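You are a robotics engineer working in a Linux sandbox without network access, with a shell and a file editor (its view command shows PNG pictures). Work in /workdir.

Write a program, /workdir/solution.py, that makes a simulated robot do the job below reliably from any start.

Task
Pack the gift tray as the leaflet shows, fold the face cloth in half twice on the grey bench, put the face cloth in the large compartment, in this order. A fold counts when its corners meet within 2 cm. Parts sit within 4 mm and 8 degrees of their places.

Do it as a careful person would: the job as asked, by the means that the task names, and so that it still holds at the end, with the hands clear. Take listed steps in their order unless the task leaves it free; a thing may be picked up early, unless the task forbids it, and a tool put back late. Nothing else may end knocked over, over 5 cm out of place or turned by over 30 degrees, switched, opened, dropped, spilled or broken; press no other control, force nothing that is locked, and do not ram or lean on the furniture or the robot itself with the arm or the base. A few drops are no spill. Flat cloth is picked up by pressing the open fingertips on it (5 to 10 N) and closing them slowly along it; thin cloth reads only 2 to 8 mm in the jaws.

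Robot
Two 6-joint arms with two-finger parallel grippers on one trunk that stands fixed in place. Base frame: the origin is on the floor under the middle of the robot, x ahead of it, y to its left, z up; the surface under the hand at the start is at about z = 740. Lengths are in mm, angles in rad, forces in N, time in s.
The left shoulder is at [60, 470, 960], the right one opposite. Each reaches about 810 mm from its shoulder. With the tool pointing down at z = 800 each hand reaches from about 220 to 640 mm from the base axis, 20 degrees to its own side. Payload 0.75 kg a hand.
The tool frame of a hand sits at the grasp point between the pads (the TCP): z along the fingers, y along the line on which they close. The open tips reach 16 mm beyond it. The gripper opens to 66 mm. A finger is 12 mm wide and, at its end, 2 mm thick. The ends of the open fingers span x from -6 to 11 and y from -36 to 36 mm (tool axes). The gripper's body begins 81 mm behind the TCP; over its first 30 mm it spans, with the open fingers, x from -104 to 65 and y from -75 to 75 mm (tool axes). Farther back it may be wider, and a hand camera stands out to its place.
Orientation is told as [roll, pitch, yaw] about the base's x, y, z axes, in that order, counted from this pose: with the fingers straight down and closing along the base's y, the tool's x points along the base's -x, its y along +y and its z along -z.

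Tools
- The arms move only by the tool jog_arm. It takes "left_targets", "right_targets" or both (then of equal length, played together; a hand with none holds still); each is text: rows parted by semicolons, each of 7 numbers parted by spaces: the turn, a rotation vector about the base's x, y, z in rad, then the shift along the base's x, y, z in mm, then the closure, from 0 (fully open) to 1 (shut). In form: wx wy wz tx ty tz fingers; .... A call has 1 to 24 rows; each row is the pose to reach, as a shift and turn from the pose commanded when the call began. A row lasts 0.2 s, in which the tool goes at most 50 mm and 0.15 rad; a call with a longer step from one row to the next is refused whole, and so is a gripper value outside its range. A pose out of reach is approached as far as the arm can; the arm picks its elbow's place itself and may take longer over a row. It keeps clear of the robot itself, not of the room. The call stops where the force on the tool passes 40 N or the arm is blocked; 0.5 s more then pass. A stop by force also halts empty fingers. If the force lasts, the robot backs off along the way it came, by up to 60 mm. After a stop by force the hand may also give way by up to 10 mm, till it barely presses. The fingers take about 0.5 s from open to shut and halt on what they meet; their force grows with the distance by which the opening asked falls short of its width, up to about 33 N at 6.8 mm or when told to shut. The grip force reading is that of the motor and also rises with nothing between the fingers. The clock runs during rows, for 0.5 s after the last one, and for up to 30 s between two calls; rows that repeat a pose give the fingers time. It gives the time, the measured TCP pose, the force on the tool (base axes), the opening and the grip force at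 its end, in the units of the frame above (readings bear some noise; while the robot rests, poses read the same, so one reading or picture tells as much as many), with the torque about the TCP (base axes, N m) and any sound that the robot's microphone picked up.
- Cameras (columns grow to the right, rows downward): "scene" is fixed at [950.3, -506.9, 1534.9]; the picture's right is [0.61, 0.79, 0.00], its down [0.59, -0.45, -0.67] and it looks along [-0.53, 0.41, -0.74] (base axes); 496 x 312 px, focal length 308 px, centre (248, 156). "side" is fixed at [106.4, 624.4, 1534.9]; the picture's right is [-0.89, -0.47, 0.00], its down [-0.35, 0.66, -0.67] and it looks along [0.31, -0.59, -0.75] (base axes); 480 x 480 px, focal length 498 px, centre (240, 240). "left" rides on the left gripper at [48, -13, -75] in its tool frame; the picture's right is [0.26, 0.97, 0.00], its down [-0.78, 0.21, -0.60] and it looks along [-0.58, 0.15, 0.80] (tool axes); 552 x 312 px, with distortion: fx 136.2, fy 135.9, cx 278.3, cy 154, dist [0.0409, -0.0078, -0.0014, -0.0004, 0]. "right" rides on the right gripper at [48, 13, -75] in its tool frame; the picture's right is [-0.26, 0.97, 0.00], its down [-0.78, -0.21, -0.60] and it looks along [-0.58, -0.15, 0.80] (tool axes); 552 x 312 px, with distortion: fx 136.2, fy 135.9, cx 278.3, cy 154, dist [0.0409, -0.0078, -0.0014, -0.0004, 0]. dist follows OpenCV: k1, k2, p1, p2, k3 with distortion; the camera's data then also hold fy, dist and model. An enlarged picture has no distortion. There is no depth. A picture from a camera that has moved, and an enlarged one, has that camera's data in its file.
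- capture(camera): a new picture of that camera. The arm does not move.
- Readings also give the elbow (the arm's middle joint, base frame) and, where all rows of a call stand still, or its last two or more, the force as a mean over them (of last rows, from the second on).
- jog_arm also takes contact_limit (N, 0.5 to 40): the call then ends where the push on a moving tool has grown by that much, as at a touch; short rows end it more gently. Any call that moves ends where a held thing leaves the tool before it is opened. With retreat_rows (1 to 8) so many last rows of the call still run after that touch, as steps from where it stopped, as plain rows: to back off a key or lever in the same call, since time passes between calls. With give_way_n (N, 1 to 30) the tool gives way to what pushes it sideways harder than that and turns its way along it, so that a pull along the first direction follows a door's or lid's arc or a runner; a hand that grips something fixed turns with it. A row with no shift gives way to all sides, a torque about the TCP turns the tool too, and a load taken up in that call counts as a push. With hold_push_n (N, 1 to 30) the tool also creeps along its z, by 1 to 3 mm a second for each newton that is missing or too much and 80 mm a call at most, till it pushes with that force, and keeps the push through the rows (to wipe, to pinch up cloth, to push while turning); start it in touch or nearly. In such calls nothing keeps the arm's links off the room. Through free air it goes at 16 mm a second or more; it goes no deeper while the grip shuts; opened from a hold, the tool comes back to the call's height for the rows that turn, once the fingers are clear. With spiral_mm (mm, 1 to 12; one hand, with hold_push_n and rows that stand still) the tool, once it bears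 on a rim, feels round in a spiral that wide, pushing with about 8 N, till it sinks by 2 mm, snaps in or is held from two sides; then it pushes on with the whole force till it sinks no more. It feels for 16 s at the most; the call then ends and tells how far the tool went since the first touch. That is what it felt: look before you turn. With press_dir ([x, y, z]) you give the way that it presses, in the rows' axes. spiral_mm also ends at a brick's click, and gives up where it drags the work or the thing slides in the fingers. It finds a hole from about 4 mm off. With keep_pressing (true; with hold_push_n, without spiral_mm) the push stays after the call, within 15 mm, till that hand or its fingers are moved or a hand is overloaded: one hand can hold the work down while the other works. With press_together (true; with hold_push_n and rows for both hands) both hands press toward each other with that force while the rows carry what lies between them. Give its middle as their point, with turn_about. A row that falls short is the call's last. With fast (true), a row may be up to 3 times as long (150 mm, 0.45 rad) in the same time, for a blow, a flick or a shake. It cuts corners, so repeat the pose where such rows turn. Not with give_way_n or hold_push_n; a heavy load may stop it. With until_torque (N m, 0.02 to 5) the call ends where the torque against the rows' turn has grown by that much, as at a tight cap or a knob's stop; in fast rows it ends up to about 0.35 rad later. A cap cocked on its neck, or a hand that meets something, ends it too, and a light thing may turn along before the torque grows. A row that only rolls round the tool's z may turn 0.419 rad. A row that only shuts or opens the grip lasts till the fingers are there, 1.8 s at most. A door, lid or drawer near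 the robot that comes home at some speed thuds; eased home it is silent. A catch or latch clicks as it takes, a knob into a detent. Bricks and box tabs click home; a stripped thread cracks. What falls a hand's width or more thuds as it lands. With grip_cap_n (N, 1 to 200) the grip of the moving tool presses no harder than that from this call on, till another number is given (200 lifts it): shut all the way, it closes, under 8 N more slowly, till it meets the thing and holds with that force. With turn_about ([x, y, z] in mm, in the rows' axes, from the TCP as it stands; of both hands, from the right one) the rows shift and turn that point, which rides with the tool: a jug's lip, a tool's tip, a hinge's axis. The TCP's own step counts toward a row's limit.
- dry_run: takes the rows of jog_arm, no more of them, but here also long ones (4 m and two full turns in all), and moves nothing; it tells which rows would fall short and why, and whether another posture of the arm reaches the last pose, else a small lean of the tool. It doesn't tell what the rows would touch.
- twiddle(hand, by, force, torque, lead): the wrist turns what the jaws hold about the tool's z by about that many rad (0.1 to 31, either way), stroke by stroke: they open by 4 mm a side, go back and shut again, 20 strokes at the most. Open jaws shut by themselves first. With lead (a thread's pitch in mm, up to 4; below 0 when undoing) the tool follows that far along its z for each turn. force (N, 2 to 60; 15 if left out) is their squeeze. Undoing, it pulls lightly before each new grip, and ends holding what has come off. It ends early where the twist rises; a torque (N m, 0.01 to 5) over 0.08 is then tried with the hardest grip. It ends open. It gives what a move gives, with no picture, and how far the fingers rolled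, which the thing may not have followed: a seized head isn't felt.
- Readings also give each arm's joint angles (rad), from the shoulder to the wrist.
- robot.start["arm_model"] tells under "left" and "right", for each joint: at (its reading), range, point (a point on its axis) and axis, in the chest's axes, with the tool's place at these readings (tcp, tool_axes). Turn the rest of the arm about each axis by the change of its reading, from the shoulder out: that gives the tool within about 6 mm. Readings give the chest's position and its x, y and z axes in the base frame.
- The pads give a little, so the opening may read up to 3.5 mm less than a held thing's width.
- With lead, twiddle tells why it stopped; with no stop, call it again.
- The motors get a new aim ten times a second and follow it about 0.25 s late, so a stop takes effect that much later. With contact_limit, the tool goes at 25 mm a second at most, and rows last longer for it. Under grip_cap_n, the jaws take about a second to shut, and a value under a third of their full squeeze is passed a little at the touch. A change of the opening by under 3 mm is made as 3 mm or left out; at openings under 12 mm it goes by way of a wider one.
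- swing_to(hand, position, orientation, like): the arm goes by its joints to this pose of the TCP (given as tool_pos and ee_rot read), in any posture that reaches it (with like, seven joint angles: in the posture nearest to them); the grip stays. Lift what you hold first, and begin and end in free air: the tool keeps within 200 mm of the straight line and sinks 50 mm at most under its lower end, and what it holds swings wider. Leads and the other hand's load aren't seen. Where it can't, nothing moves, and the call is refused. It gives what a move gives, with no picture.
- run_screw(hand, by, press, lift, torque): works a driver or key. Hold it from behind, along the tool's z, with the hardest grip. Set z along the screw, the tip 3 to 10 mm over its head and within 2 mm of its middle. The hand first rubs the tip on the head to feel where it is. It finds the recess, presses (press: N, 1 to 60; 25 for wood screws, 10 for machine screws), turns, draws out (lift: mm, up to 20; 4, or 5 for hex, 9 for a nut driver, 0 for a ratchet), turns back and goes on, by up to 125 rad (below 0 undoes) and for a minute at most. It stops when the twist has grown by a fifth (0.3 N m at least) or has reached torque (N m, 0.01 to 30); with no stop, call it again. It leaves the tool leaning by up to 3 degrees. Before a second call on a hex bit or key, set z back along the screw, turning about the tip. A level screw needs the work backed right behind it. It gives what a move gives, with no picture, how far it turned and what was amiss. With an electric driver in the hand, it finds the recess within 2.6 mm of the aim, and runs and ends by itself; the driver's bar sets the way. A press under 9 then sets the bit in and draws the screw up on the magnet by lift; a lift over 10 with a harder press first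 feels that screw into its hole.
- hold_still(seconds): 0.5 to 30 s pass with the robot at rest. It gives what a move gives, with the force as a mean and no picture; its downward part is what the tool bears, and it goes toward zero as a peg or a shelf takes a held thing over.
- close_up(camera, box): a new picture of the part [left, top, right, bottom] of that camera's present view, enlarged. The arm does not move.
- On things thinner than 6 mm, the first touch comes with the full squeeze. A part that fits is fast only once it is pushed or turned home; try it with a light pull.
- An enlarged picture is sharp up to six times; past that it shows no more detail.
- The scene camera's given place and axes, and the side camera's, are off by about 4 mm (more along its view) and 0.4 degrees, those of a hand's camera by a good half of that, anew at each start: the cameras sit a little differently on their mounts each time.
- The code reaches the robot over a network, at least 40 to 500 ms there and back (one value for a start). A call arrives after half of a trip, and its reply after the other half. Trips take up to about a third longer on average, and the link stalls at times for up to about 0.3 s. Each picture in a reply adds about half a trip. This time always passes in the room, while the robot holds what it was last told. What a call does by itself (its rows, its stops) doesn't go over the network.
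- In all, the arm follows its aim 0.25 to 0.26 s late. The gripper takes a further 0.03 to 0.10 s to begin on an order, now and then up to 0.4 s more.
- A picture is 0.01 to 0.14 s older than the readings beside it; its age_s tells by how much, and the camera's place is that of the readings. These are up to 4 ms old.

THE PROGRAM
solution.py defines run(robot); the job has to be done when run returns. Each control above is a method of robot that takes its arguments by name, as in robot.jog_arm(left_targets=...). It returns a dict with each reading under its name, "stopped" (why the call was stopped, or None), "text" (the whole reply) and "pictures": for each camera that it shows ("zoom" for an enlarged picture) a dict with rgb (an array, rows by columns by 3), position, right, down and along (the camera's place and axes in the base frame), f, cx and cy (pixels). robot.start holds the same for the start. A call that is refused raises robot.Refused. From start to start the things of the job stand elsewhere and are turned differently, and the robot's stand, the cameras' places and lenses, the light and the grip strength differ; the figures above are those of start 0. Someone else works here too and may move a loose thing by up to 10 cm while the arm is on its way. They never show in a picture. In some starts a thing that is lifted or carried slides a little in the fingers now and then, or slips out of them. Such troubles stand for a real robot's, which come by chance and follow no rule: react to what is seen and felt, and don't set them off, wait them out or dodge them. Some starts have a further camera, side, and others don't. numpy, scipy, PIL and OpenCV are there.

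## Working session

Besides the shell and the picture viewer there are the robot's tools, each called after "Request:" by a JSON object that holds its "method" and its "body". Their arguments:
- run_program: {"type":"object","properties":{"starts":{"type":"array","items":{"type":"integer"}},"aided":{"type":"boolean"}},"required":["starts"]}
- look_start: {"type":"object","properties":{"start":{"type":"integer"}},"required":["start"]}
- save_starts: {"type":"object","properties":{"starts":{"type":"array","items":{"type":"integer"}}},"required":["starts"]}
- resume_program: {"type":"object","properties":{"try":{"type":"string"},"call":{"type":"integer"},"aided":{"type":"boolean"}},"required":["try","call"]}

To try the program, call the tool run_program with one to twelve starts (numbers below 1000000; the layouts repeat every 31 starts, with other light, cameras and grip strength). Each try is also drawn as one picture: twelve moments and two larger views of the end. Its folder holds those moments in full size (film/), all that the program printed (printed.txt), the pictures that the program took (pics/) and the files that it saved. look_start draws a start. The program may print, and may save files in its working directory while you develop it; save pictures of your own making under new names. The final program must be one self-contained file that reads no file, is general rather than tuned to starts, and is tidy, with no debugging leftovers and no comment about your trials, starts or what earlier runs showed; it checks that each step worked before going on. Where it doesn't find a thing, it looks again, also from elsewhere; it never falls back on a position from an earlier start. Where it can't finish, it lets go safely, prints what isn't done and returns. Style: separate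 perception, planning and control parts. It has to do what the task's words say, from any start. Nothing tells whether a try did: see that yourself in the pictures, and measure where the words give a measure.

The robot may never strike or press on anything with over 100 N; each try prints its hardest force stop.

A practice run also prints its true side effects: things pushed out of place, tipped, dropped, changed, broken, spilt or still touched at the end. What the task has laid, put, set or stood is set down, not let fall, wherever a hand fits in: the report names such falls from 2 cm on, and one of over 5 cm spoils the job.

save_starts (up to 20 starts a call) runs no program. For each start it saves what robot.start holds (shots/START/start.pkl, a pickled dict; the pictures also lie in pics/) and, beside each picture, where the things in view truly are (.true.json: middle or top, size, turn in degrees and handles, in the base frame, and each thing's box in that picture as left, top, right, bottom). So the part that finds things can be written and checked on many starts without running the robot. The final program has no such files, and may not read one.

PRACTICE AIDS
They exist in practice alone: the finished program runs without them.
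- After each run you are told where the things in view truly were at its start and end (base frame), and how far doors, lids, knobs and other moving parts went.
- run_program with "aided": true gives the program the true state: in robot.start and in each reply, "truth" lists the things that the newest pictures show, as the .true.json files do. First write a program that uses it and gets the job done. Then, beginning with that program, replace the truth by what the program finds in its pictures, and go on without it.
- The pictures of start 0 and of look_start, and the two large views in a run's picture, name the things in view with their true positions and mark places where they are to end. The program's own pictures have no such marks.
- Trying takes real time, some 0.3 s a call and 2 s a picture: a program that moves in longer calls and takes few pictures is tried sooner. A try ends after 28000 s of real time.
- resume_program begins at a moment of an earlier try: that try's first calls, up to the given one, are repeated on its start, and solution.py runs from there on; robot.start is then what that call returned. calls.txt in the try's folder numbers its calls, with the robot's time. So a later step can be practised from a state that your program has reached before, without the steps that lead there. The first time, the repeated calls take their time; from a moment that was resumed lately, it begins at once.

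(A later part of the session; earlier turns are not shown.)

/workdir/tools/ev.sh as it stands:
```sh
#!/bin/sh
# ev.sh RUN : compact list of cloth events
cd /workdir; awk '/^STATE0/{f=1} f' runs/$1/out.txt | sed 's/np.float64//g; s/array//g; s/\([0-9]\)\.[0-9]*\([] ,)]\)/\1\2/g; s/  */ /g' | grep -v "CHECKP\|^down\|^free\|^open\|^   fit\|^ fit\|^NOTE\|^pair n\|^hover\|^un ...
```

```bash
cd /workdir; W=170 tools/ev.sh 058_start71 | tail -70
```

```text
STATE0 n394 t552 [[564 87 743] [546 -84 764] [516 -70 743] [669 2 745]] 0 797.0
pair [[ 531 -130] 16 2 [672 -3] 137 0]
pinched n411 t579 [[566 96 746] [547 -68 761] [515 -66 744] [664 -10 745]] 0 791 | r [557 -8 748] o10 Fz10
dragged n412 t583 [[390 123 743] [467 -20 765] [445 -47 743] [530 99 745]] 0 792 | r [424 19 749 ] o9 Fz-2
pair [[533 97] 166 0 [345 90] -51 1]
STOP 430 stopped in row 6 left hand: the held thing left the tool; the commanded pose is now the measured one
pinched n431 t616 [[384 131 743] [469 -35 767] [439 -59 743] [520 74 748]] 0 782 | l [444 19 749] o7 Fz2
dragged n432 t621 [[409 142 743] [383 -55 762] [351 -41 743] [513 -32 746]] 0 783 | l [424 -9 753] o6 Fz3
pair [[340 -92 ] 4 1 [534 -35] 118 0]
pinched n450 t651 [[414 145 743] [345 -41 763] [345 -43 743] [525 -26 745]] 0 785 | r [417 8 751 ] o11 Fz8
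dragged n451 t656 [[363 137 743] [419 -58 753] [419 -63 743] [535 64 745]] 0 782 | r [418 20 757] o11 Fz0
pair [[ 461 -114 ] 54 4 [541 63] 151 0]
 near right [ 461 -114 ] [[ 460 -104] 64 1 [498 -58] 86 6]
 near right [ 460 -104] [[ 460 -104] 66 1]
pinched n473 t689 [[360 136 743] [425 -79 753] [430 -84 744] [537 69 745]] 0 774 | r [455 -86 743] o8 Fz17
FAILED n473 t689 [[360 136 743] [425 -79 753] [430 -84 744] [537 69 745]] 0 774 | r [455 -86 743] o8 Fz17
STATE0 n477 t695 [[360 136 743] [418 -86 749] [430 -76 743] [537 71 745]] 0 774 | r [446 -96 785] o45 Fz-4
pair [[ 469 -106] 67 3 [541 66] 153 0]
 near right [ 469 -106] [[467 -99] 71 1 [505 -57] 88 5]
 near right [467 -99] [[467 -99] 71 1]
pinched n499 t726 [[360 136 743] [423 -88 750] [439 -72 748] [538 72 745]] 0 774 | r [460 -78 744] o4 Fz11
aside n500 t727 [[360 136 743] [422 -90 758] [440 -76 758] [538 72 745]] 0 778 | r [460 -77 757] o4 Fz-5
 near left [541 66] [[542 69] 153 0]
 near left [542 69] [[542 69 ] 153 0]
pinched n512 t746 [[360 136 743] [421 -91 760] [440 -76 762] [536 65 758]] 0 780 | l [528 64 743 ] o4 Fz12 | r [461 -77 761] o4 Fz-2
HEM n512 t746 [[360 136 743] [421 -91 760] [440 -76 762] [536 65 758]] 0 780 | l [528 64 743 ] o4 Fz12 | r [461 -77 761] o4 Fz-2
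spread n514 t749 [[345 108 743] [415 -127 743] [454 -140 865] [481 45 880]] 0 889 | l [472 37 866] o2 Fz-1 | r [ 470 -138 868] o4 Fz-4
spread n515 t752 [[491 67 807] [549 -182 877] [519 -143 1045] [526 84 1065]] 0 1073 | l [ 520 74 1050] o2 Fz-7 | r [ 534 -141 1052 ] o4 Fz-6
spread n516 t755 [[394 61 743] [396 -211 743] [316 -157 856] [322 64 880]] 0 883 | l [316 55 864] o2 Fz1 | r [ 332 -153 862] o4 Fz-2
spread n517 t756 [[394 61 743] [397 -211 743] [366 -160 820] [389 68 843]] 0 848 | l [383 59 828] o2 Fz2 | r [ 383 -158 827] o4 Fz2
 near right [ 455 -186 ] [[ 396 -216] 80 0]
 near left [455 86 ] [[425 55] 171 0]
spread n520 t760 [[422 40 744] [362 -231 743] [318 -172 815] [358 48 836]] 0 841 | l [350 40 821] o2 Fz1 | r [ 335 -171 820] o4 Fz2
spread n521 t762 [[422 40 744] [362 -231 743] [359 -176 781] [398 44 797]] 0 804 | l [390 37 782] o2 Fz1 | r [ 376 -173 784 ] o4 Fz1
 near right [ 396 -216] []
 near left [425 55] [[426 36] 169 0]
spread n524 t763 [[425 33 743] [362 -232 743] [370 -186 755] [414 30 770]] 0 778 | l [403 23 756] o2 Fz3 | r [ 387 -183 756] o4 Fz2
 box 36286 [141 297] 0.8263473053892215
STATE1 n531 t778 [[425 35 743] [362 -232 743] [360 -196 749] [416 57 754]] 0 772 | r [357 -81 989] o66 Fz-4
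 first [ 346 -229] 89.0585929950665
 first [ 346 -229] 89.0585929950665
pinched n541 t794 [[425 22 743] [362 -219 743] [363 -204 751] [416 46 754]] 0 771 | r [ 351 -205 745] o7 Fz10
 flap 33 27 7.4
arc n542 t798 [[426 21 743] [362 -80 836] [363 -66 856] [416 45 754]] 0 882 | r [351 -69 849] o7 Fz-0
 last [350 44]
 flap 31 27 7.0
arc n544 t801 [425 24 743] rel [[-10 23 11] [-64 -27 24] [-61 -8 31]] 0 803 SPREAD 74 | r [352 12 766] o6 Fz3
 box 18461 [139 145] 0.7965779467680608
STATE2 n552 t815 [426 23 743] rel [[-10 24 10] [-62 13 18] [-59 27 46]] 0 789 SPREAD 65 | r [326 -29 989] o65 Fz-4
scooped n558 t825 [426 31 743] rel [[-11 24 10] [-64 9 20] [-62 20 47]] 0 790 SPREAD 65 | r [347 -45 752] o8 Fz5
stow n560 t832 [574 -65 743] rel [[-15 22 10] [-64 -6 17] [-64 10 43]] 0 802 SPREAD 65 | r [ 517 -157 772] o8 Fz-4
stow n561 t834 [594 -210 743] rel [[-11 26 0] [-64 6 21] [-61 34 30]] 0 835 SPREAD 70 | r [ 522 -284 805] o8 Fz-5
stow n562 t836 [598 -307 747] rel [[-12 30 8] [-64 6 18] [-53 29 26]] 0 802 SPREAD 64 | r [ 522 -391 772] o8 Fz3
 box 18425 [136 149 ] 0.8971428571428571
STATE2 n568 t844 [598 -307 747] rel [[-12 29 8] [-64 7 18] [-53 29 25]] 0 790 SPREAD 64 | r [ 508 -355 991] o66 Fz-4
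seated guest soap [-2 0] -0 rises [1 1] raw [[-1 0 -0 0] [-2 -0 -0 0]]
seated tea light [-0 -1 ] -0 rises [-1 -1] raw [[-1 -1 0 0] [-0 -1 -1 0]]
seated tea light [-0 -0] 0 rises [-1 -1] raw [[-1 0 1 0] [-0 -0 -1 0]]
ALL DONE
END n585 t865 [598 -307 747] rel [[-12 29 8] [-64 7 18] [-53 29 25]] 0 790 SPREAD 64
real 1333 sim 865
```

```bash
cd /workdir; ls runs/058_start59 | head -20; ls runs/058_start59 | wc -l; cat tools/mkc.sh; cat exp/g1.py; ls exp an tools; tail -30 runs/058_start59/out.txt | cut -c1-200
```

```text
calls.txt
f001_001.jpg
f002_002.jpg
f009_003.jpg
f011_004.jpg
f030_005.jpg
f032_006.jpg
f038_007.jpg
f040_008.jpg
f045_009.jpg
f048_010.jpg
f050_011.jpg
f052_012.jpg
f058_013.jpg
f060_014.jpg
f060_015.jpg
f062_016.jpg
f062_017.jpg
f064_018.jpg
f064_019.jpg
205
#!/bin/sh
cd /workdir
python3 - <<'PY'
import glob,pickle,zlib,base64,os
out=[]
for f in sorted(glob.glob('runs/*/ck_*.pkl'))[-12:]:
    d=pickle.load(open(f,'rb')); d['run']=f.split('/')[1]; out.append(d)
open('tmp/_cks.py','w').write('\nCKS=%r\n'%base64.b64encode(zlib.compress(pickle.dumps(out[::-1]))).decode())
PY
cat src/*.py exp/dbg.py exp/spy2.py tmp/_cks.py exp/ck.py "$@" > solution.py; python3 -m py_compile solution.py
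@staged
def run(cell,stage):
    f=Folder(cell); L,R=cell.left,cell.right; p=Packer(cell,f)
    try:
        if stage is None:
            cell.calibrate_cameras(); cell.survey_tray(); p.run(); cell.rest(L,R); ck_dump(cell,'packed')
        if stage=='hem':
            if f.fold_once(): f.folds=1
            else: f.let_go()
        if stage in('once','twice'): f.folds=1+(stage=='twice'); f.centre=f.site-[68,-68*(f.folds-1)]
        f.run(); shot(cell,'end',apply(cell.world.place_of(cell.tray),np.zeros(3)),190)
        if stage is None: p.run()
        print('ALL DONE')
    except Trouble as t: print('TROUBLE',t)
    cell.withdraw(); f.log('END')
_log=Folder.log
def _log2(s,tag):
    _log(s,tag)
    if tag=='HEM': ck_dump(s.cell,'hem')
    if tag in('STATE1','STATE2','FAILED','pair','hung'):
        c=[x for x in s.motion.robot.truth or [] if x['name']=='face cloth']
        shot(s.cell,tag,c[0]['centre'] if c else (*(s.site if s.centre is None else s.centre),760),260 if tag in('FAILED','hung') else 200)
Folder.log=_log2
def _after(name,stage):
    g=getattr(Folder,name)
    def h(s,*a):
        r=g(s,*a)
        if r: ck_dump(s.cell,stage)
        return r
    setattr(Folder,name,h)
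_after('fold_once','once'); _after('fold_twice','twice')
an:
col.py
con.py
conv.py
conv2.py
cv1.py
cv2_.py
det.py
dims.py
dims2.py
dims3.py
dk.py
f1.py
fing.py
fing2.py
fit0.py
fit1.py
fit2.py
fit3.py
fit4.py
fric.py
fric2.py
fric3.py
fric4.py
fric5.py
jm.py
lay.py
lib.py
near.py
pairs.py
q.py
rel.py
rise.py
roll.py
seat.py
soap1.py
soap2.py
soap3.py
st2.py
tab.py
tray3.py
tray4.py
tray5.py
truth.py
zerr.py

exp:
_state.py
base.py
c1.py
c2.py
c3.py
c4.py
c5.py
ck.py
dbg.py
e1.py
e2.py
e3.py
e4.py
e5.py
f1.py
f2.py
f3.py
f4.py
f5.py
f6.py
g1.py
g2.py
p1.py
p2.py
p3.py
p4.py
res.py
spy2.py

tools:
c.sh
ed.py
ev.sh
final.sh
mk.sh
mkc.sh
mkx.sh
mont.py
p.sh
sh2.sh
show.sh
state.py
sum.sh
var.sh
   fit n348 right [' soap', ' tray'] q=[1.   0.98] surprise 1 err [ 5.7 -1.5 -0.1] err [ 3.6 -2.8  0.1]
  line [-3.21  0.21 -8.24  0.   -0.01 -0.  ]
   fit n350 right [' soap'] q=[1.] surprise 0 err [ 5.6 -0.3  0.4]
   fit n350 right [' soap', ' tray'] q=[1.   0.98] surprise 0 err [ 5.8 -0.2  0.6] err [ 3.5 -2.8  0.1]
  line [ 1.64 -0.02  1.13 -0.01 -0.   -0.  ]
   fit n352 right [' soap'] q=[1.] surprise 0 err [ 6.6 -0.2  1.2]
   fit n352 right [' soap', ' tray'] q=[1.   0.95] surprise 0 err [ 6.6 -0.2  1.1] err [ 3.5 -2.8  0.1]
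  line [-0.1  -1.03 -1.39  0.    0.    0.  ]
   fit n356 right [' soap', ' tray'] q=[1. 1.] surprise 2 err [ 4.3 -1.3 -1.3] err [ 3.6 -2.8  0.1]
   fit n358 right [' soap', ' tray'] q=[1.   0.98] surprise 2 err [ 2.7 -1.6 -0.8] err [ 3.7 -2.8  0.1]
seated guest soap [-3.72 -0.74] -0.4 rises [1.73 1.73] raw [[-2.8, -0.4, -1.0, np.float64(0.01)], [-4.5, -0.7, -0.5, np.float64(0.0)]]
   fit n360 right [' soap'] q=[1.] surprise 0 err [ 2.7 -1.5 -1. ]
  line [ -1.06  -0.33 -88.65   0.     0.01   0.01]
   fit n362 right [' soap'] q=[1.] surprise 0 err [ 2.7 -1.5 -0.9]
  line [ 0.7  -1.5   0.43  0.   -0.01 -0.  ]
  down right guest soap [ 0.59 -0.53 -0.16  0.   -0.01 -0.01]
  shut [ 0.58 -0.54  0.36  0.   -0.01 -0.01] 43.2
   fit n368 right [' soap'] q=[1.] surprise 1 err [ 3.8 -1.  -1. ]
   fit n370 right [' soap'] q=[1.] surprise 0 err [ 3.5 -1.4 -1.1]
   fit n370 right [' soap', ' tray'] q=[1.   0.99] surprise 1 err [ 4.7 -1.3 -0.6] err [ 3.7 -2.8  0.1]
  line [ -1.03  -1.97 -10.68  -0.    -0.     0.  ]
   fit n372 right [' soap'] q=[1.] surprise 0 err [ 5.6 -0.2 -0.5]
   fit n372 right [' soap', ' tray'] q=[1.   0.98] surprise 0 err [ 5.8 -0.1 -0.4] err [ 3.7 -2.8  0.1]
  line [-0.14  0.85 -0.92 -0.   -0.   -0.  ]
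   fit n376 right [' soap', ' tray'] q=[1.   0.99] surprise 2 err [ 4.6 -1.5 -1.2] err [ 3.6 -2.7  0.1]
   fit n378 right [' soap', ' tray'] q=[1.   0.98] surprise 2 err [ 3.  -1.6 -1. ] err [ 3.7 -2.6  0.1]
seated guest soap [-2.44 -3.02] -0.1 rises [1.69 1.65] raw [[-1.6, -2.7, -0.9, np.float64(0.0)], [-3.3, -2.9, -0.7, np.float64(0.0)]]
TROUBLE the guest soap is not in its place
END      n379 t528 [[485, 39, 745], [405, -25, 743], [437, -174, 743], [555, 20, 744]] 0.33 799.0
real 484 sim 528
```

```bash
cd /workdir; cat src/c_perception.py
```

```text
# ====================================================================== perception

class View:
    """An undistorted picture with its camera's data."""

    def __init__(self, camera, picture, joints=None, opening=None):
        self.camera, self.joints, self.opening = camera, joints, opening
        self.read_frame = camera_frame(picture)
        self.focal, self.centre = picture["f"], np.array([picture["cx"], picture["cy"]]) - 0.5
        self.rgb = cv2.GaussianBlur(picture["rgb"].astype(np.float32), (0, 0), 0.7)
        self.log = np.log(self.rgb + 12)
        tint = np.ptp(self.log, axis=2)
        level = self.log.mean(axis=2)
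        self.white = np.median(self.log[(tint < max(0.16, np.percentile(tint, 3))) & (level > 4.3)]
                               if ((tint < 0.16) & (level > 4.3)).mean() > 0.03 else np.full((1, 3), 5.0), axis=0)
        dark = (level < min(self.white.mean() - 0.62, 4.35)) & (tint < 0.2)
        self.robot = cv2.dilate(cv2.morphologyEx(dark.astype(np.uint8), cv2.MORPH_OPEN, np.ones((5, 5))),
                                np.ones((5, 5)))

    def pixels(self, points):
        """Where points in the camera's axes show."""
        return self.centre + self.focal * points[..., :2] / np.maximum(points[..., 2:], 1.0)

    def sample(self, image, pixels):
        """The image at these pixels; NaN outside it."""
        maps = pixels.astype(np.float32)
        return cv2.remap(image.astype(np.float32), maps[..., 0], maps[..., 1], cv2.INTER_LINEAR,
                         borderMode=cv2.BORDER_CONSTANT, borderValue=(np.nan,) * 4)

    def coloured(self, colours):
        """Mask of the pixels of some colour classes."""
        log = cv2.GaussianBlur(self.log, (0, 0), 0.7) - self.white
        red, blue, level = log[..., 0] - log[..., 1], log[..., 2] - log[..., 1], log.mean(axis=2)
        masks = {"teal": (red < -0.13) & (blue > -0.2) & (blue < 0.1),
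                 "brown": (red - blue > 0.24) & (red > 0.06) & (blue < -0.11) & (blue < -0.6 * red),
                 "pink": (red > 0.11) & (blue > -0.4 * red - 0.05) & (blue < 0.55 * red),
                 "purple": (blue > 0.14) & (red > 0.06) & (blue > 0.9 * red)}
        return np.any([masks[colour] for colour in colours], axis=0) & (level > -1.45)


def camera_frame(picture):
    return frame(picture["position"], nearest_turn(np.array([picture[k] for k in ("right", "down", "along")]).T))


class Plan:
    """A map of the bench as seen from above."""

    def __init__(self, low, high, cell):
        self.low, self.cell = np.array(low, float), cell
        self.places = np.stack(np.meshgrid(*(np.arange(a, b, cell) for a, b in zip(low, high))), axis=-1)

    def drawn(self, view, camera, image, z):
        """The image laid on the level z; NaN where the view does not reach."""
        points = np.concatenate([self.places, np.full(self.places.shape[:2] + (1,), z)], axis=-1)
        return view.sample(image, view.pixels(apply(inverse(camera), points)).clip(-9, 9999))

    def disc(self, diameter):
        return cv2.getStructuringElement(cv2.MORPH_ELLIPSE, (int(diameter / self.cell) | 1,) * 2)

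    def outlines(self, mask):
        """The outlines of the mask's patches, the largest first."""
        found = cv2.findContours(mask.astype(np.uint8), cv2.RETR_EXTERNAL, cv2.CHAIN_APPROX_NONE)[0]
        return [self.low + self.cell * c[:, 0] for c in sorted(found, key=cv2.contourArea, reverse=True)]


def stencils(shape, yaw, cell):
    """Pairs of masks: where the shape's colour should show from above, and where it should not."""
    border = 20 if shape is TRAY else 11
    half = int((norm(shape.size[:2]) / 2 + border) / cell) + 1
    grid = np.stack(np.meshgrid(*[np.arange(-half, half + 1) * cell] * 2), axis=-1)
    x, y = grid @ heading(yaw), grid @ heading(yaw + np.pi / 2)
    beyond = norm(grid) - 19 if shape is LIGHT else np.maximum(abs(x) - shape.size[0] / 2, abs(y) - shape.size[1] / 2)
    inside, outside = beyond < -1, (beyond > 3) & (beyond < border)
    if shape is not TRAY:
        return [(inside, outside)]
    insert = (abs(x - WELLS_X) < 46) & (abs(y) < 104)
    cut_out = (abs(x - WELLS_X) < 27) & (abs(y) < 49)
    return [(inside & ~insert, outside), (cut_out, insert & (abs(x - WELLS_X) > 30))]


def sightings(view, camera, shape, low, high, near_yaw=None):
    """Up to three places in an area that look like the shape, as (score, place, yaw), the likeliest first."""
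    margin = shape.size[0] / 2 + 25
    plan = Plan(np.asarray(low) - margin, np.asarray(high) + margin, 5.0 if shape is TRAY else 2.5)
    z = BENCH + shape.size[2] * (1.0 if shape is LIGHT else 0.5)
    hidden = view.robot | view.coloured(["purple"]) if shape is TRAY else view.robot
    seen = (plan.drawn(view, camera, hidden, z) < 0.5).astype(np.float32)
    mask = (plan.drawn(view, camera, view.coloured(shape.colours), z) > 0.5).astype(np.float32)
    if shape is not TRAY:
        mask = cv2.morphologyEx(mask, cv2.MORPH_CLOSE, plan.disc(17))

    def share(stencil):
        kernel = (stencil / stencil.sum()).astype(np.float32)
        visible, coloured = (cv2.filter2D(image, -1, kernel, borderType=cv2.BORDER_CONSTANT)
                             for image in (seen, mask * seen))
        return (coloured + 0.15 * (1 - visible)) / (visible + 0.3 * (1 - visible))

    yaws = [0.0] if shape is LIGHT else np.radians(np.arange(0, 360 if shape is TRAY else 180, 7.5))
    if near_yaw is not None:
        yaws = [yaw for yaw in yaws if abs(wrap(yaw - near_yaw)) < 0.7]
    scores = [np.mean([share(inside) - share(outside) for inside, outside in stencils(shape, yaw, plan.cell)], axis=0)
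              for yaw in yaws]
    best, which = np.max(scores, axis=0), np.argmax(scores, axis=0)
    best[~((plan.places >= low) & (plan.places <= high)).all(axis=2)] = 0
    result = []
    while len(result) < 3 and best.max() > (0.42 if near_yaw is None else 0.33):
        peak = np.unravel_index(best.argmax(), best.shape)
        result.append((best[peak], plan.places[peak], yaws[which[peak]]))
        best[norm(plan.places - plan.places[peak]) < 0.45 * (shape.size[0] + shape.size[1])] = 0
    return result


def covered_bench(world, views, plan, colours):
    """Mask of the cells that show one of the colours in some view and bare bench in none."""
    result = np.zeros(plan.places.shape[:2], bool)
    for z in (BENCH + 3, BENCH + 22):
        taken, bare = np.zeros_like(result), np.zeros_like(result)
        for view in views:
            camera = world.camera(view)
            shown = plan.drawn(view, camera, view.coloured(colours), z)
            taken |= shown > 0.5
            bare |= (shown < 0.5) & (plan.drawn(view, camera, view.robot, z) < 0.5)
        result |= taken & ~bare
    return cv2.morphologyEx(result.astype(np.uint8), cv2.MORPH_OPEN, plan.disc(12)) > 0


def cloth_around(view, camera, place):
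    """The places round the given one at which the cloth shows, and how far within its outline they lie."""
    plan = Plan(place - 110, place + 110, 2.0)
    mask = (plan.drawn(view, camera, view.coloured(["purple"]), BENCH + 12) > 0.5).astype(np.uint8)
    mask = cv2.morphologyEx(mask, cv2.MORPH_OPEN, plan.disc(8)) > 0
    return plan.places[mask], plan.cell * ndimage.distance_transform_edt(mask)[mask]


def seating(shape, sights, level):
    """Where a part that should stand on a level is, how it is turned, and how far its top's ends stand too high.

    Each sight is an eye's place and the frame at which the part seems to be from there. Its distance is the
    least sure of what a picture tells, so only the lines of sight are used.
    """
    top = level + shape.size[2]
    ends = block(np.array([-0.9, 0.9]) * (shape.size[0] - shape.size[1]), [0], shape.size[2:])
    eyes = np.array([eye for eye, _ in sights])
    lines = np.array([unit(apply(place, ends) - eye) for eye, place in sights])
    spots = eyes[:, None, :2] + lines[..., :2] * (top - eyes[:, None, 2:]) / lines[..., 2:]
    across = np.eye(3) - lines[..., None] * lines[..., None, :]
    crossings = np.linalg.solve(across.sum(axis=0), np.einsum("keij,kj->ei", across, eyes)[..., None])
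    return spots.mean(axis=(0, 1)), angle_of(sum(place[:2, 0] for _, place in sights)), crossings[:, 2, 0] - top


def flat_outline(piece, to_camera):
    """The piece's corners that make its outline, in order, and where they lie in the picture plane."""
    points = apply(to_camera, piece)
    flat = points[:, :2] / np.maximum(points[:, 2:], 1.0)
    order = cv2.convexHull((flat * 1000).astype(np.float32), returnPoints=False)[:, 0]
    return piece[order], flat[order]


def covered(flat_points, outline, margin=0.0):
    """Which points of the picture plane lie within a convex outline."""
    sides = unit(np.roll(outline, -1, axis=0) - outline)
    return (cross(sides, flat_points[:, None] - outline) > -margin).all(axis=1)


def rim_points(piece, to_camera, spacing):
    """Points along the piece's outline, with their places and outward normals in the picture plane."""
    corners, flat = flat_outline(piece, to_camera)
    following = np.roll(corners, -1, axis=0)
    lengths = np.maximum(norm(following - corners), 1e-6)
    ends = np.cumsum(lengths)
    along = np.arange(spacing / 2, ends[-1], spacing)
    side = np.searchsorted(ends, along)
    points = following[side] + (corners - following)[side] * ((ends[side] - along) / lengths[side])[:, None]
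    tangents = unit(np.roll(flat, -1, axis=0) - flat)[side]
    seen = apply(to_camera, points)
    ahead = seen[:, 2] > 15
    return points[ahead], seen[ahead, :2] / seen[ahead, 2:], (tangents[:, ::-1] * [1, -1])[ahead]


def visible_rims(view, thing, to_camera, screens):
    """Points of the thing's outline that nothing hides, with their outward normals in the picture."""
    shape = thing.shape
    pieces = finger_pieces(view.opening) if shape is FINGERS else shape.pieces
    outlines = [flat_outline(piece, to_camera)[1] for piece in pieces]
    pixel = 1 / view.focal
    groups = []
    for k, piece in enumerate(pieces):
        points, flat, normals = rim_points(piece, to_camera, 1.2 if shape is FINGERS else shape.size[1] / 30)
        free = points[:, 2] > (-12 if shape is FINGERS else thing.sunk - 0.1)
        for other in outlines[:k] + outlines[k + 1:]:
            free &= ~covered(flat + 3 * pixel * normals, other, 1.5 * pixel)
        groups.append((points[free], flat[free], normals[free]))
    if shape is TRAY:
        floor, brim = INSERT_WINDOW
        for piece, window, sign in [(floor, brim, -1), (brim, floor, -1)] + [(cut, brim, 1) for cut in shape.hollows]:
            points, flat, normals = rim_points(piece, to_camera, 3.0 if sign > 0 else 5.0)
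            free = covered(flat, flat_outline(window, to_camera)[1], -3 * pixel)
            groups.append((points[free], flat[free], sign * normals[free]))
    points, flat, normals = (np.concatenate(column) for column in zip(*groups))
    pixels = view.centre + view.focal * flat
    free = ((pixels > 6) & (pixels < np.array(view.robot.shape[::-1]) - 7)).all(axis=1)
    for screen in screens:
        free &= ~covered(flat, screen, 4 * pixel)
    if shape is not FINGERS:
        free[free] = view.robot[tuple(pixels[free].round().astype(int).T[::-1])] == 0
    return points[free], pixels[free], normals[free]


def find_edges(view, shape, pixels, normals, reach):
    """How far along each normal the shape's edge lies, in pixels; NaN where none shows within reach."""
    offsets = np.arange(-np.ceil(reach.max()) - 5, np.ceil(reach.max()) + 5.1, 0.5)
    lines = pixels[:, None] + offsets[:, None] * normals[:, None]
    profile = view.sample(((view.log - view.white) @ shape.contrast).clip(*shape.span), lines)
    if shape is not FINGERS:
        profile[~(view.sample(view.robot, lines) < 0.5)] = np.nan
    smooth = ndimage.uniform_filter1d(np.nan_to_num(profile), 4, axis=1) + 0 * profile
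    steps = np.nan_to_num(smooth[:, 6:-14] + smooth[:, 7:-13] - smooth[:, 14:-6] - smooth[:, 15:-5]) / 2
    middles = offsets[10:-10]
    steps[abs(middles) > reach[:, None] + 0.5] = 0
    best = np.argmax(steps * np.exp(-0.5 * (middles / reach[:, None]) ** 2), axis=1)
    rows = np.arange(len(pixels))
    colours = np.nan_to_num(view.sample(view.rgb, lines))[rows[:, None], best[:, None] + np.arange(4, 17)]
    across = colours[:, :2].mean(axis=1) - colours[:, -2:].mean(axis=1)
    slopes = np.einsum("nkc,nc->nk", -np.diff(colours, axis=1), across)
    slopes = np.maximum(slopes - 0.3 * slopes.max(axis=1, keepdims=True), 0) + 1e-9
    fine = slopes @ np.arange(-2.75, 3, 0.5) / slopes.sum(axis=1)
    return np.where(steps[rows, best] > 0.07, middles[best] + fine, np.nan)


def top_face(view, shape, to_camera, margin):
    """A plan of the shape's top face with a margin round it, and the redness that the view shows on it."""
    half = shape.size[:2] / 2 + margin
    plan = Plan(-half, half + 0.1, 0.5)
    redness = (view.log - view.white) @ np.array([1, -1, 0], np.float32)
    return plan, np.nan_to_num(plan.drawn(view, inverse(to_camera), redness, shape.size[2]))


def find_pattern(view, thing, to_camera):
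    """Points of the thing's top face and the pixels at which its pattern shows them, once along each picture axis."""
    plan, face = top_face(view, thing.shape, to_camera, 16)
    match, pattern = max(((cv2.minMaxLoc(cv2.matchTemplate(face, pattern, cv2.TM_CCOEFF_NORMED)), pattern)
                          for pattern in (thing.pattern, thing.pattern[::-1, ::-1].copy())), key=lambda pair: pair[0][1])
    warp = np.array([[1, 0, match[3][0]], [0, 1, match[3][1]], [0, 0, 1]], np.float32)
    try:
        likeness, warp = cv2.findTransformECC(pattern, face, warp, cv2.MOTION_HOMOGRAPHY, (3, 40, 1e-4), None, 5)
    except cv2.error:
        return None
    if likeness < 0.85:
        return None
    size = np.array(pattern.shape[::-1]) - 1
    cells = block(*np.linspace((0, 0), size, 4).T, [0])[:, :2]
    seen = plan.low + plan.cell * cv2.perspectiveTransform(cells[None], warp)[0]
    points, seen = (np.c_[flat, np.full(len(flat), thing.shape.size[2])] for flat in (plan.cell * (cells - size / 2), seen))
    return points.repeat(2, axis=0), view.pixels(apply(to_camera, seen)).repeat(2, axis=0), np.tile(np.eye(2), (len(seen), 1))


class Belief:
    """A Gaussian over named blocks of small corrections."""

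    def __init__(self):
        self.blocks, self.mean, self.spread = {}, np.zeros(0), np.zeros((0, 0))

    def fade(self, name, keep, deviations):
        """Keeps a share of what is known of a block and adds fresh doubt."""
        if name not in self.blocks:
            self.blocks[name] = len(self.mean) + np.arange(len(deviations))
            self.mean = np.pad(self.mean, (0, len(deviations)))
            self.spread = np.pad(self.spread, (0, len(deviations)))
        index = self.blocks[name]
        self.mean[index] *= keep
        self.spread[index] *= keep
        self.spread[:, index] *= keep
        self.spread[index, index] += np.square(deviations)


class Thing:
    """A thing's place: in the base frame, or in the tool's frame of the hand that holds it.

    sunk is how deep it sits in something else; contents gives the places, in its frame, of the things in it.
    pattern is the look of its top face, taken from a view in which the share clarity of its outline was found.
    """

    def __init__(self, shape):
        self.shape, self.base, self.holder = shape, None, None
        self.sunk, self.contents = 0.0, {}
        self.pattern, self.clarity = None, 0.0


Fit = namedtuple("Fit", "mean spread shares")


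class World:
    """What is known of the arms' errors and the things' places, and its upkeep from pictures."""

    JOINT_ERROR = np.radians([1.2, 1.0, 1.2, 3.0, 2.0, 2.0])
    JOINT_PLAY = np.radians([0.08, 0.08, 0.1, 0.2, 0.2, 0.2])
    MOUNT_ERROR = [2.5, 2.5, 2.5, 0.003, 0.003, 0.003]

    def __init__(self, start):
        self.arms = {hand: Arm(start["arm_model"][hand], np.array(start["chest position"])) for hand in HANDS}
        self.joints = {hand: np.array(start[hand + "_joint angles"])[Arm.JOINTS] for hand in HANDS}
        self.openings = {hand: start[hand + "_opening"] for hand in HANDS}
        self.mounts = {hand: inverse(self.arms[hand].tool_at(self.joints[hand]))
                       @ camera_frame(start["pictures"][hand]) for hand in HANDS}
        self.belief = Belief()
        self.belief.fade("scene", 0, [4, 4, 6, 0.007, 0.007, 0.007])
        for hand in HANDS:
            self.belief.fade((hand, "joints"), 0, self.JOINT_ERROR)
            self.belief.fade((hand, "play"), 0, self.JOINT_PLAY)
            self.belief.fade((hand, "mount"), 0, self.MOUNT_ERROR)

    def part(self, name, mean=None):
        return (self.belief.mean if mean is None else mean)[self.belief.blocks[name]]

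    def joint_offsets(self, hand, mean=None):
        return self.part((hand, "joints"), mean) + self.part((hand, "play"), mean)

    def arm_moved(self, hand, joints):
        """Takes a new reading; joints that have moved may sit differently in their play."""
        moved = norm(joints - self.joints[hand])
        keep = np.exp(-moved / 0.25)
        self.belief.fade((hand, "play"), keep, self.JOINT_PLAY * np.sqrt(1 - keep ** 2))
        self.belief.fade((hand, "joints"), 1, np.full(6, 0.0012 * np.sqrt(moved)))
        self.joints[hand] = joints

    def tool(self, hand):
        return self.arms[hand].tool_at(self.joints[hand] + self.joint_offsets(hand))

    def camera(self, view, mean=None):
        if view.camera not in HANDS:
            return view.read_frame @ nudge(self.part(view.camera, mean))
        arm = self.arms[view.camera]
        error = arm.tool_at(view.joints + self.joint_offsets(view.camera, mean)) @ inverse(arm.tool_at(view.joints))
        return error @ view.read_frame @ nudge(self.part((view.camera, "mount"), mean))

    def place_of(self, thing):
        own = thing.base @ nudge(self.part(thing))
        return self.tool(thing.holder) @ own if thing.holder else own

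    def put(self, thing, base, deviations, holder=None, sunk=0.0):
        thing.base, thing.holder, thing.sunk = base, holder, sunk
        self.belief.fade(thing, 0, deviations)

    def lay(self, thing, place, yaw, doubt, z=BENCH):
        """Notes that the thing lies level at about this place."""
        self.put(thing, level_frame(*place, z, yaw), [doubt, doubt, 0.2, 0.002, 0.002, min(doubt / 60, 0.3)])

    def jostled(self, thing):
        """Notes that the thing may have been pushed a little."""
        self.belief.fade(thing, 1, [2.5, 2.5, 0, 0, 0, 0.012])

    def to_camera(self, view, things, mean):
        """Each thing's frame in the camera's axes."""
        from_base = inverse(self.camera(view, mean))
        result = []
        for thing in things:
            own = np.eye(4) if thing.shape is FINGERS else thing.base @ nudge(self.part(thing, mean))
            if thing.holder or thing.shape is FINGERS:
                result.append(inverse(self.mounts[view.camera] @ nudge(self.part((view.camera, "mount"), mean))) @ own)
            else:
                result.append(from_base @ own)
        return result

    def fit(self, view, things, reach, guess=None, by_pattern=True):
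        """Fits the things, given from front to back, to the picture: by their patterns, or else by their outlines.

        Returns the new mean and spread and, for each thing, the share of its outline that was found.
        """
        names = [(view.camera, kind) for kind in ("joints", "play", "mount")] if view.camera in HANDS else [view.camera]
        index = np.concatenate([self.belief.blocks[name] for name in names + things if name in self.belief.blocks])
        prior = np.linalg.inv(self.belief.spread)
        mean = self.belief.mean.copy() if guess is None else guess
        for within in (reach, *np.geomspace(reach, 1.0, int(2 * np.log(reach)) + 2), 0.5):
            edges = self.edges(view, things, mean, within, by_pattern)
            found = np.concatenate([~np.isnan(edge[3]) for edge in edges])
            doubt, wide = (np.concatenate([edge[k] for edge in edges]) for k in (4, 5))
            misses = self.misses(view, things, edges, mean)
            slopes = np.zeros((len(misses), len(mean)))
            for k in index:
                slopes[:, k] = (self.misses(view, things, edges, mean + 1e-5 * np.eye(len(mean))[k]) - misses) / 1e-5
            step = np.zeros(len(mean))
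            for scale in np.maximum([wide, wide / 2, wide / 3, wide / 4], 0.7):
                weights = found / (1 + ((misses + slopes @ step) / scale) ** 2) ** 2 / doubt ** 2
                information = prior + slopes.T * weights @ slopes
                step = np.linalg.solve(information, prior @ (self.belief.mean - mean) - slopes.T @ (weights * misses))
            mean = mean + step
        close = np.split(found & (abs(misses + slopes @ step) < 1.5), np.cumsum([len(e[0]) for e in edges])[:-1])
        return Fit(mean, np.linalg.inv(information), [part.sum() / max(len(part), 25) for part in close])

    def edges(self, view, things, mean, reach, by_pattern):
        """For each thing: its points, their pixels and directions, the offsets found along these, doubts and reaches."""
        result, screens = [], []
        if view.camera in HANDS and things[0].shape is not FINGERS:
            to_camera = self.to_camera(view, [Thing(FINGERS)], mean)[0]
            screens = [flat_outline(piece, to_camera)[1] for piece in finger_pieces(view.opening)]
        for thing, to_camera in zip(things, self.to_camera(view, things, mean)):
            screens += [flat_outline(other.shape.body, to_camera @ place)[1] for other, place in thing.contents.items()]
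            marks = by_pattern and thing.pattern is not None and find_pattern(view, thing, to_camera)
            points, pixels, normals = marks or visible_rims(view, thing, to_camera, screens)
            scale = view.focal / apply(to_camera, points)[:, 2]
            wide = np.clip(reach * scale, 2.5, 45)
            offsets = np.zeros(len(points))
            if len(points) and not marks:
                offsets = find_edges(view, thing.shape, pixels, normals, wide)
            doubt = np.hypot(0.35, 0.2 * scale) * np.sqrt(1 + len(points) / 12)
            result.append((points, pixels, normals, offsets, doubt, wide))
            if thing.shape is not FINGERS:
                screens.append(flat_outline(thing.shape.body, to_camera)[1])
        return result

    def misses(self, view, things, edges, mean):
        return np.concatenate([((view.pixels(apply(to_camera, points)) - pixels) * normals).sum(axis=1)
                               - np.nan_to_num(offsets) for to_camera, (points, pixels, normals, offsets, *_)
                               in zip(self.to_camera(view, things, mean), edges)])

    def sound_fit(self, view, things, reach, guess=None, least=0.5, by_pattern=True):
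        """The fit, if it finds that share of every thing within reach and is believable; else None.

        The rack may fit better a slat farther on.
        """
        fit = self.fit(view, things, reach, guess, by_pattern)
        if things[0].shape is RACK and 0.3 < fit.shares[0] < 0.8:
            pitch = SLAT_PITCH * np.eye(len(fit.mean))[self.belief.blocks[things[0]][0]]
            for other in [self.fit(view, things, reach, fit.mean + side * pitch) for side in (1, -1)]:
                fit = other if other.shares[0] > fit.shares[0] + 0.08 else fit
        change = fit.mean - self.belief.mean
        return fit if min(fit.shares) >= least and change @ np.linalg.solve(self.belief.spread, change) < 60 else None

    def adopt(self, fit):
        if fit:
            self.belief.mean, self.belief.spread = fit.mean, (fit.spread + fit.spread.T) / 2
        return bool(fit)

    def update(self, view, things, reach, guess=None, least=0.5):
        """Takes the picture in, if it fits. The soap's pattern is learnt from the clearest view of its outline."""
        first = things[0]
        if first.shape is SOAP and not first.holder and first.clarity < 0.9:
            fit = self.sound_fit(view, things, reach, guess, max(0.85, first.clarity) if first.clarity else least, False)
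            if self.adopt(fit):
                first.pattern = top_face(view, first.shape, self.to_camera(view, [first], fit.mean)[0], -3.5)[1]
                first.clarity = fit.shares[0]
            if fit or not first.clarity:
                return bool(fit)
        return self.adopt(self.sound_fit(view, things, reach, guess, least))

    def remeasure(self, view, things, base, doubts, least=0.5, **setting):
        """Measures the first thing anew, from a supposed place and with the least of the doubts that lets it fit well."""
        best = None
        for deviations in doubts:
            self.put(things[0], base, deviations, **setting)
            fit = self.sound_fit(view, things, 3.5 + deviations[0], least=least)
            if fit and (not best or fit.shares[0] > best.shares[0] + 0.12):
                best = fit
            if best and best.shares[0] > 0.8:
                break
        self.put(things[0], base, doubts[0], **setting)
        return self.adopt(best)

    def update_at(self, view, thing, place, yaw, level=True):
        """Updates with a thing that was sighted, moved or not: level on the bench, or else lying on something."""
        before = (thing.base, self.belief.mean.copy(), self.belief.spread.copy())
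        period = 2 * np.pi if thing.shape is TRAY else np.pi
        turned = 0.0 if thing.shape is LIGHT else wrap(yaw - yaw_of(thing.base), period)
        guess = self.belief.mean.copy()
        guess[self.belief.blocks[thing]] = [*apply(inverse(thing.base), np.array([*place, BENCH]))[:2], 0, 0, 0, turned]
        reach, least = (14, 0.75 if thing.contents else 0.62) if thing.shape is TRAY else (8, 0.5)
        if level and abs(thing.base[2, 3] - BENCH) < 1 and self.update(view, [thing], reach, guess, least):
            return True
        if level:
            self.lay(thing, place, yaw, 20)
        else:
            eye, spot = self.camera(view)[:3, 3], np.array([*place, BENCH + thing.shape.size[2] / 2])
            spot += (eye - spot) * 12 / (eye[2] - spot[2])
            self.put(thing, level_frame(*spot[:2], BENCH + 12, yaw), [12, 12, 9, 0.2, 0.2, 0.25])
        if self.update(view, [thing], reach, least=least):
            return True
        thing.base, self.belief.mean, self.belief.spread = before
        return False

    def outline_points(self, thing):
        half = thing.shape.size / 2
        return apply(self.place_of(thing), block((-half[0], half[0]), (-half[1], half[1]), (0, 2 * half[2])))


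class Eyes:
    """Takes pictures."""

    def __init__(self, robot, world):
        self.robot, self.world = robot, world

    def look(self, camera, points=None, margin=12):
        """A picture of the camera's whole view, or of the part in which the points show."""
        first = self.robot.start["pictures"][camera]
        size = np.array(first["rgb"].shape[1::-1], float)
        low, high = np.zeros(2), size
        if points is not None:
            place = self.world.tool(camera) @ self.world.mounts[camera] if camera in HANDS else camera_frame(first)
            seen = apply(inverse(place), points)
            pixels = [first["cx"], first["cy"]] + first["f"] * seen[:, :2] / np.maximum(seen[:, 2:], 10)
            low, high = (pixels.min(axis=0) - margin).clip(0, size), (pixels.max(axis=0) + margin).clip(0, size)
            half = size / 2 * np.clip(max((high - low) / size), 0.3, 1.0)
            middle = ((low + high) / 2).clip(half, size - half)
            low, high = middle - half, middle + half
        reply = self.robot.close_up(camera=camera, box=[round(float(value), 1) for value in (*low, *high)])
        return View(camera, reply["pictures"]["zoom"], self.world.joints.get(camera), self.world.openings.get(camera))
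```

```bash
cd /workdir; cat an/pairs.py; cat an/st2.py; cat an/tab.py; W=200 tools/ev.sh 058_start80 | head -40
```

```text
import glob,re,sys,itertools,numpy as np
src=''.join(open(f).read() for f in sorted(glob.glob('/workdir/src/*.py')))
exec(src)
array=np.array
data=[]
for f in sorted(glob.glob('/workdir/runs/*/out.txt')):
    L=open(f).read().split('\n')
    for i,l in enumerate(L):
        if l.startswith('pair [[') and 'pair  ' in L[i+1]:
            try: s=eval(l[5:])
            except Exception as e: continue
            m=re.search(r'(\[\[.*?\]\])',L[i+1])
            if not m or len(s)<3: continue
            data.append((f.split('/')[-2],[[Corner(p,np.radians(y),fl) for p,y,fl in cs] for cs in s[:2]],np.array(eval(m.group(1)))))
print(len(data))
def truth_of(c,T):
    d=norm(T[:,:2]-c.place); return int(d.argmin()) if d.min()<26 else -1
def good(pair,T):
    a,b=[truth_of(c,T) for c in pair]
    return a>=0 and b>=0 and (a-b)%2==1
if __name__=='__main__':
  for name,seen,T in data:
    p=corner_pair(seen)
    if p is None: print(name,'none'); continue
    line=p[1].place-p[0].place
    print(name,good(p,T),[truth_of(c,T) for c in p],'L %.0f'%norm(line),'bends',wrap(np.array([p[0].yaw,p[1].yaw-np.pi/2])-angle_of(line)).round(2),'flaw %.1f %.1f'%(p[0].flaw,p[1].flaw),'ang %.2f'%wrap(angle_of(line)-np.pi/2),p[0].place.round(),p[1].place.round())
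import sys,glob,pickle,re,numpy as np
from PIL import Image,ImageDraw
exec(''.join(open(f).read() for f in sorted(glob.glob('src/[abc]_*.py'))))
tag,which=sys.argv[1],int(sys.argv[2]); ims=[]
for run in sys.argv[3:]:
    ns=[int(m) for m in re.findall(r'^%s +n(\d+)'%tag,open('runs/%s/out.txt'%run).read(),re.M)]
    if not ns: continue
    f=[f for f in sorted(glob.glob('runs/%s/v*.pkl'%run)) if int(f.split('/v')[1][:3])<=ns[which]][-1]
    rgb,cam,fo,ce,tr=pickle.load(open(f,'rb')); C=np.array([x for x in tr if x['name']=='face cloth'][0]['own_corners'])
    v=View.__new__(View); v.focal,v.centre=fo,ce
    mid=C.mean(0)[:2]+([-62,-62] if tag=='STATE2' else [-62,0]); R=105 if tag=='STATE2' else 170; plan=Plan(mid-R,mid+R,2*R/350)
    im=np.nan_to_num(plan.drawn(v,cam,rgb,BENCH+18))[:350,:350]; im=np.ascontiguousarray((255*(im/255).clip(0,1)**.9).astype(np.uint8))
    for p,c in zip(C,((255,0,0),(0,255,0),(0,0,255),(255,255,0))): cv2.circle(im,tuple(int(a) for a in (p[:2]-plan.low)/plan.cell),2,c,-1)
    i=Image.fromarray(im.transpose(1,0,2)[::-1,::-1].copy()); ImageDraw.Draw(i).text((4,335),run,fill=(0,0,0)); ims.append(i)
M=Image.new('RGB',(350*4,350*((len(ims)+3)//4)))
for k,i in enumerate(ims): M.paste(i,(350*(k%4),350*(k//4)))
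M.save('tmp/m.png')
import sys,glob,re,pickle,numpy as np
np.set_printoptions(linewidth=200)
def states(run):
    log=pickle.load(open(run+'/log.pkl','rb')); T={}; last=None
    for n,name,k,r in log:
        c=[x for x in r.get('truth') or [] if x['name']=='face cloth']
        if c: last=np.array(c[0]['own_corners'])
        T[n]=(last,r)
    ev=[]
    for l in open(run+'/out.txt'):
        m=re.match(r'(\w+) +n(\d+) t',l)
        if m: ev.append((m.group(1),int(m.group(2)),l))
    return T,ev
def fmt(v): return '%3d,%3d'%tuple(np.round(v[:2]))
for pat in sys.argv[1:]:
  for run in sorted(glob.glob('/workdir/runs/'+pat)):
    try: T,ev=states(run)
    except Exception as e: continue
    tags=[e[0] for e in ev]
    if 'arc' not in tags: continue
    i=tags.index('arc')
    if 'STATE1' not in tags[:i] or 'pinched' not in tags[:i]: continue
    s1=max(k for k in range(i) if tags[k]=='STATE1'); p=max(k for k in range(i) if tags[k]=='pinched')
    C=T[ev[s1][1]][0]
    # order: a=lower left, b=lower right, c=upper right, d=upper left
    L=np.argsort(C[:,1]); r=L[:2][np.argsort(C[L[:2],2])]; l=L[2:][np.argsort(C[L[2:],2])]; a,d,b,c=l[0],l[1],r[0],r[1]
    P=T[ev[p][1]][0]
    op=lambda k: float(re.findall(r'o([\d.]+) Fz',ev[k][2])[-1])
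    txt='%-12s f1 L %s R %s | pin dy %3d %3d %3d off %3d o%4.1f %4.1f'%(run[-11:],fmt(C[d]-C[a]),fmt(C[c]-C[b]),P[a,1]-C[a,1],P[b,1]-C[b,1],P[c,1]-C[c,1],P[c,1]-P[b,1],op(p),op(i))
    for k in [k for k in range(i,len(tags)) if tags[k]=='STATE2'][:2]:
        E=T[ev[k][1]][0]; txt+=' | %s %s %s S%2.0f'%(fmt(E[d]-E[a]),fmt(E[c]-E[a]),fmt(E[b]-E[a]),np.linalg.norm(E[:,None,:2]-E[:,:2],axis=2).max())
    print(txt)
STATE0 n289 t388 [[464 -39 743] [363 -73 743] [353 -234 743] [523 -68 743]] 0 797.0
pair [[ 355 -237 ] 0 2 [530 -69 ] 169 1]
pinched n306 t410 [[465 -36 743] [360 -67 746] [367 -226 743] [529 -70 743]] 0 795 | r [ 399 -100 748] o14 Fz16
dragged n307 t414 [[433 56 743] [338 12 743] [426 -107 743] [560 -22 743]] 0 792 | r [387 15 752] o10 Fz5
pair [[ 428 -110 ] 25 1 [573 -12] 141 1]
pinched n326 t449 [[436 59 743] [336 14 751] [434 -114 743] [574 -6 743]] 0 798 | r [460 4 749] o7 Fz12
dragged n327 t453 [[441 114 743] [279 51 745] [449 -78 743] [528 16 745]] 0 801 | r [381 22 750] o5 Fz-0
pair [[260  4] 7 4 [535 15 ] 122 0]
pinched n347 t498 [[420 94 743] [267 68 745] [441 -80 743] [528 22 744]] 0 780 | l [401 80 746] o8 Fz14
dragged n348 t503 [[384 62 743] [273 30 769] [463 -101 743] [512 53 744]] 0 783 | l [388 33 748] o6 Fz4
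pair [[516 60] 158 0 [309 108] -85 3]
pinched n369 t543 [[375 97 744] [287 17 775] [467 -102 743] [487 59 745]] 0 782 | l [395 7 746] o7 Fz14
dragged n370 t548 [[405 95 743] [271 37 758] [435 -105 743] [455 41 750]] 0 782 | l [383 7 749] o4 Fz1
pair [[504 8 ] 134 0 [367 154] -131 2]
pinched n392 t590 [[401 88 743] [245 36 758] [425 -109 743] [483 19 746]] 0 782 | l [384 27 745 ] o8 Fz12
dragged n393 t594 [[408 87 743] [245 37 758] [423 -110 743] [466 8 743]] 0 782 | l [381 14 746] o8 Fz2
pair [[506 -18] 132 0 [395 139] -152 2]
 near right [506 -18] [[507 -19] 134 0]
 near right [507 -19] [[507 -19 ] 134 0]
STATE0 n416 t626 [[411 88 743] [242 37 751] [419 -116 743] [499 -15 745]] 0 782 | r [489 -24 865] o35 Fz-1
pair [[506 -18] 132 0 [395  139] -152 2]
 near right [506 -18] [[507  -20] 134 0]
 near right [507 -20] [[507 -20] 134 0]
STATE0 n440 t662 [[411 88 743] [242 37 751] [419 -116 743] [499 -15 745]] 0 782 | r [489 -24 883] o35 Fz1
pair [[506 -17] 133 0 [395  140] -151 2]
 near right [506 -17] [[507 -19] 135 0]
 near right [507 -19] [[507 -19 ] 134 0]
STATE0 n465 t699 [[411 88 743] [242 37 751] [419 -116 743] [499 -15 745]] 0 782 | r [488 -24 878] o35 Fz1
pair [[506 -18 ] 132 0 [395 139] -152 2]
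 near right [506 -18 ] [[507 -19] 134 0]
 near right [507 -19] [[507 -20 ] 134 0]
STATE0 n489 t734 [[411 88 743] [242 37 751] [419 -116 743] [499 -15 745]] 0 782 | r [491 -21 883] o35 Fz2
pair [[506 -18] 133 0 [395 140] -152 2]
 near right [506 -18] [[507 -19] 134 0]
 near right [507 -19] [[507 -19] 134 0]
STATE0 n510 t767 [[411 88 743] [242 37 751] [419 -116 743] [499 -15 745]] 0 782 | r [489 -19 877 ] o35 Fz0
pair [[505 -18] 132 0 [395  140] -152 2]
 near right [505 -18] [[506 -19] 134 0]
 near right [506 -19] [[507 -20] 134 0]
STATE0 n532 t800 [[411 88 743] [242 37 751] [419 -116 743] [499 -15 745]] 0 782 | r [486 -22 849] o35 Fz2
```

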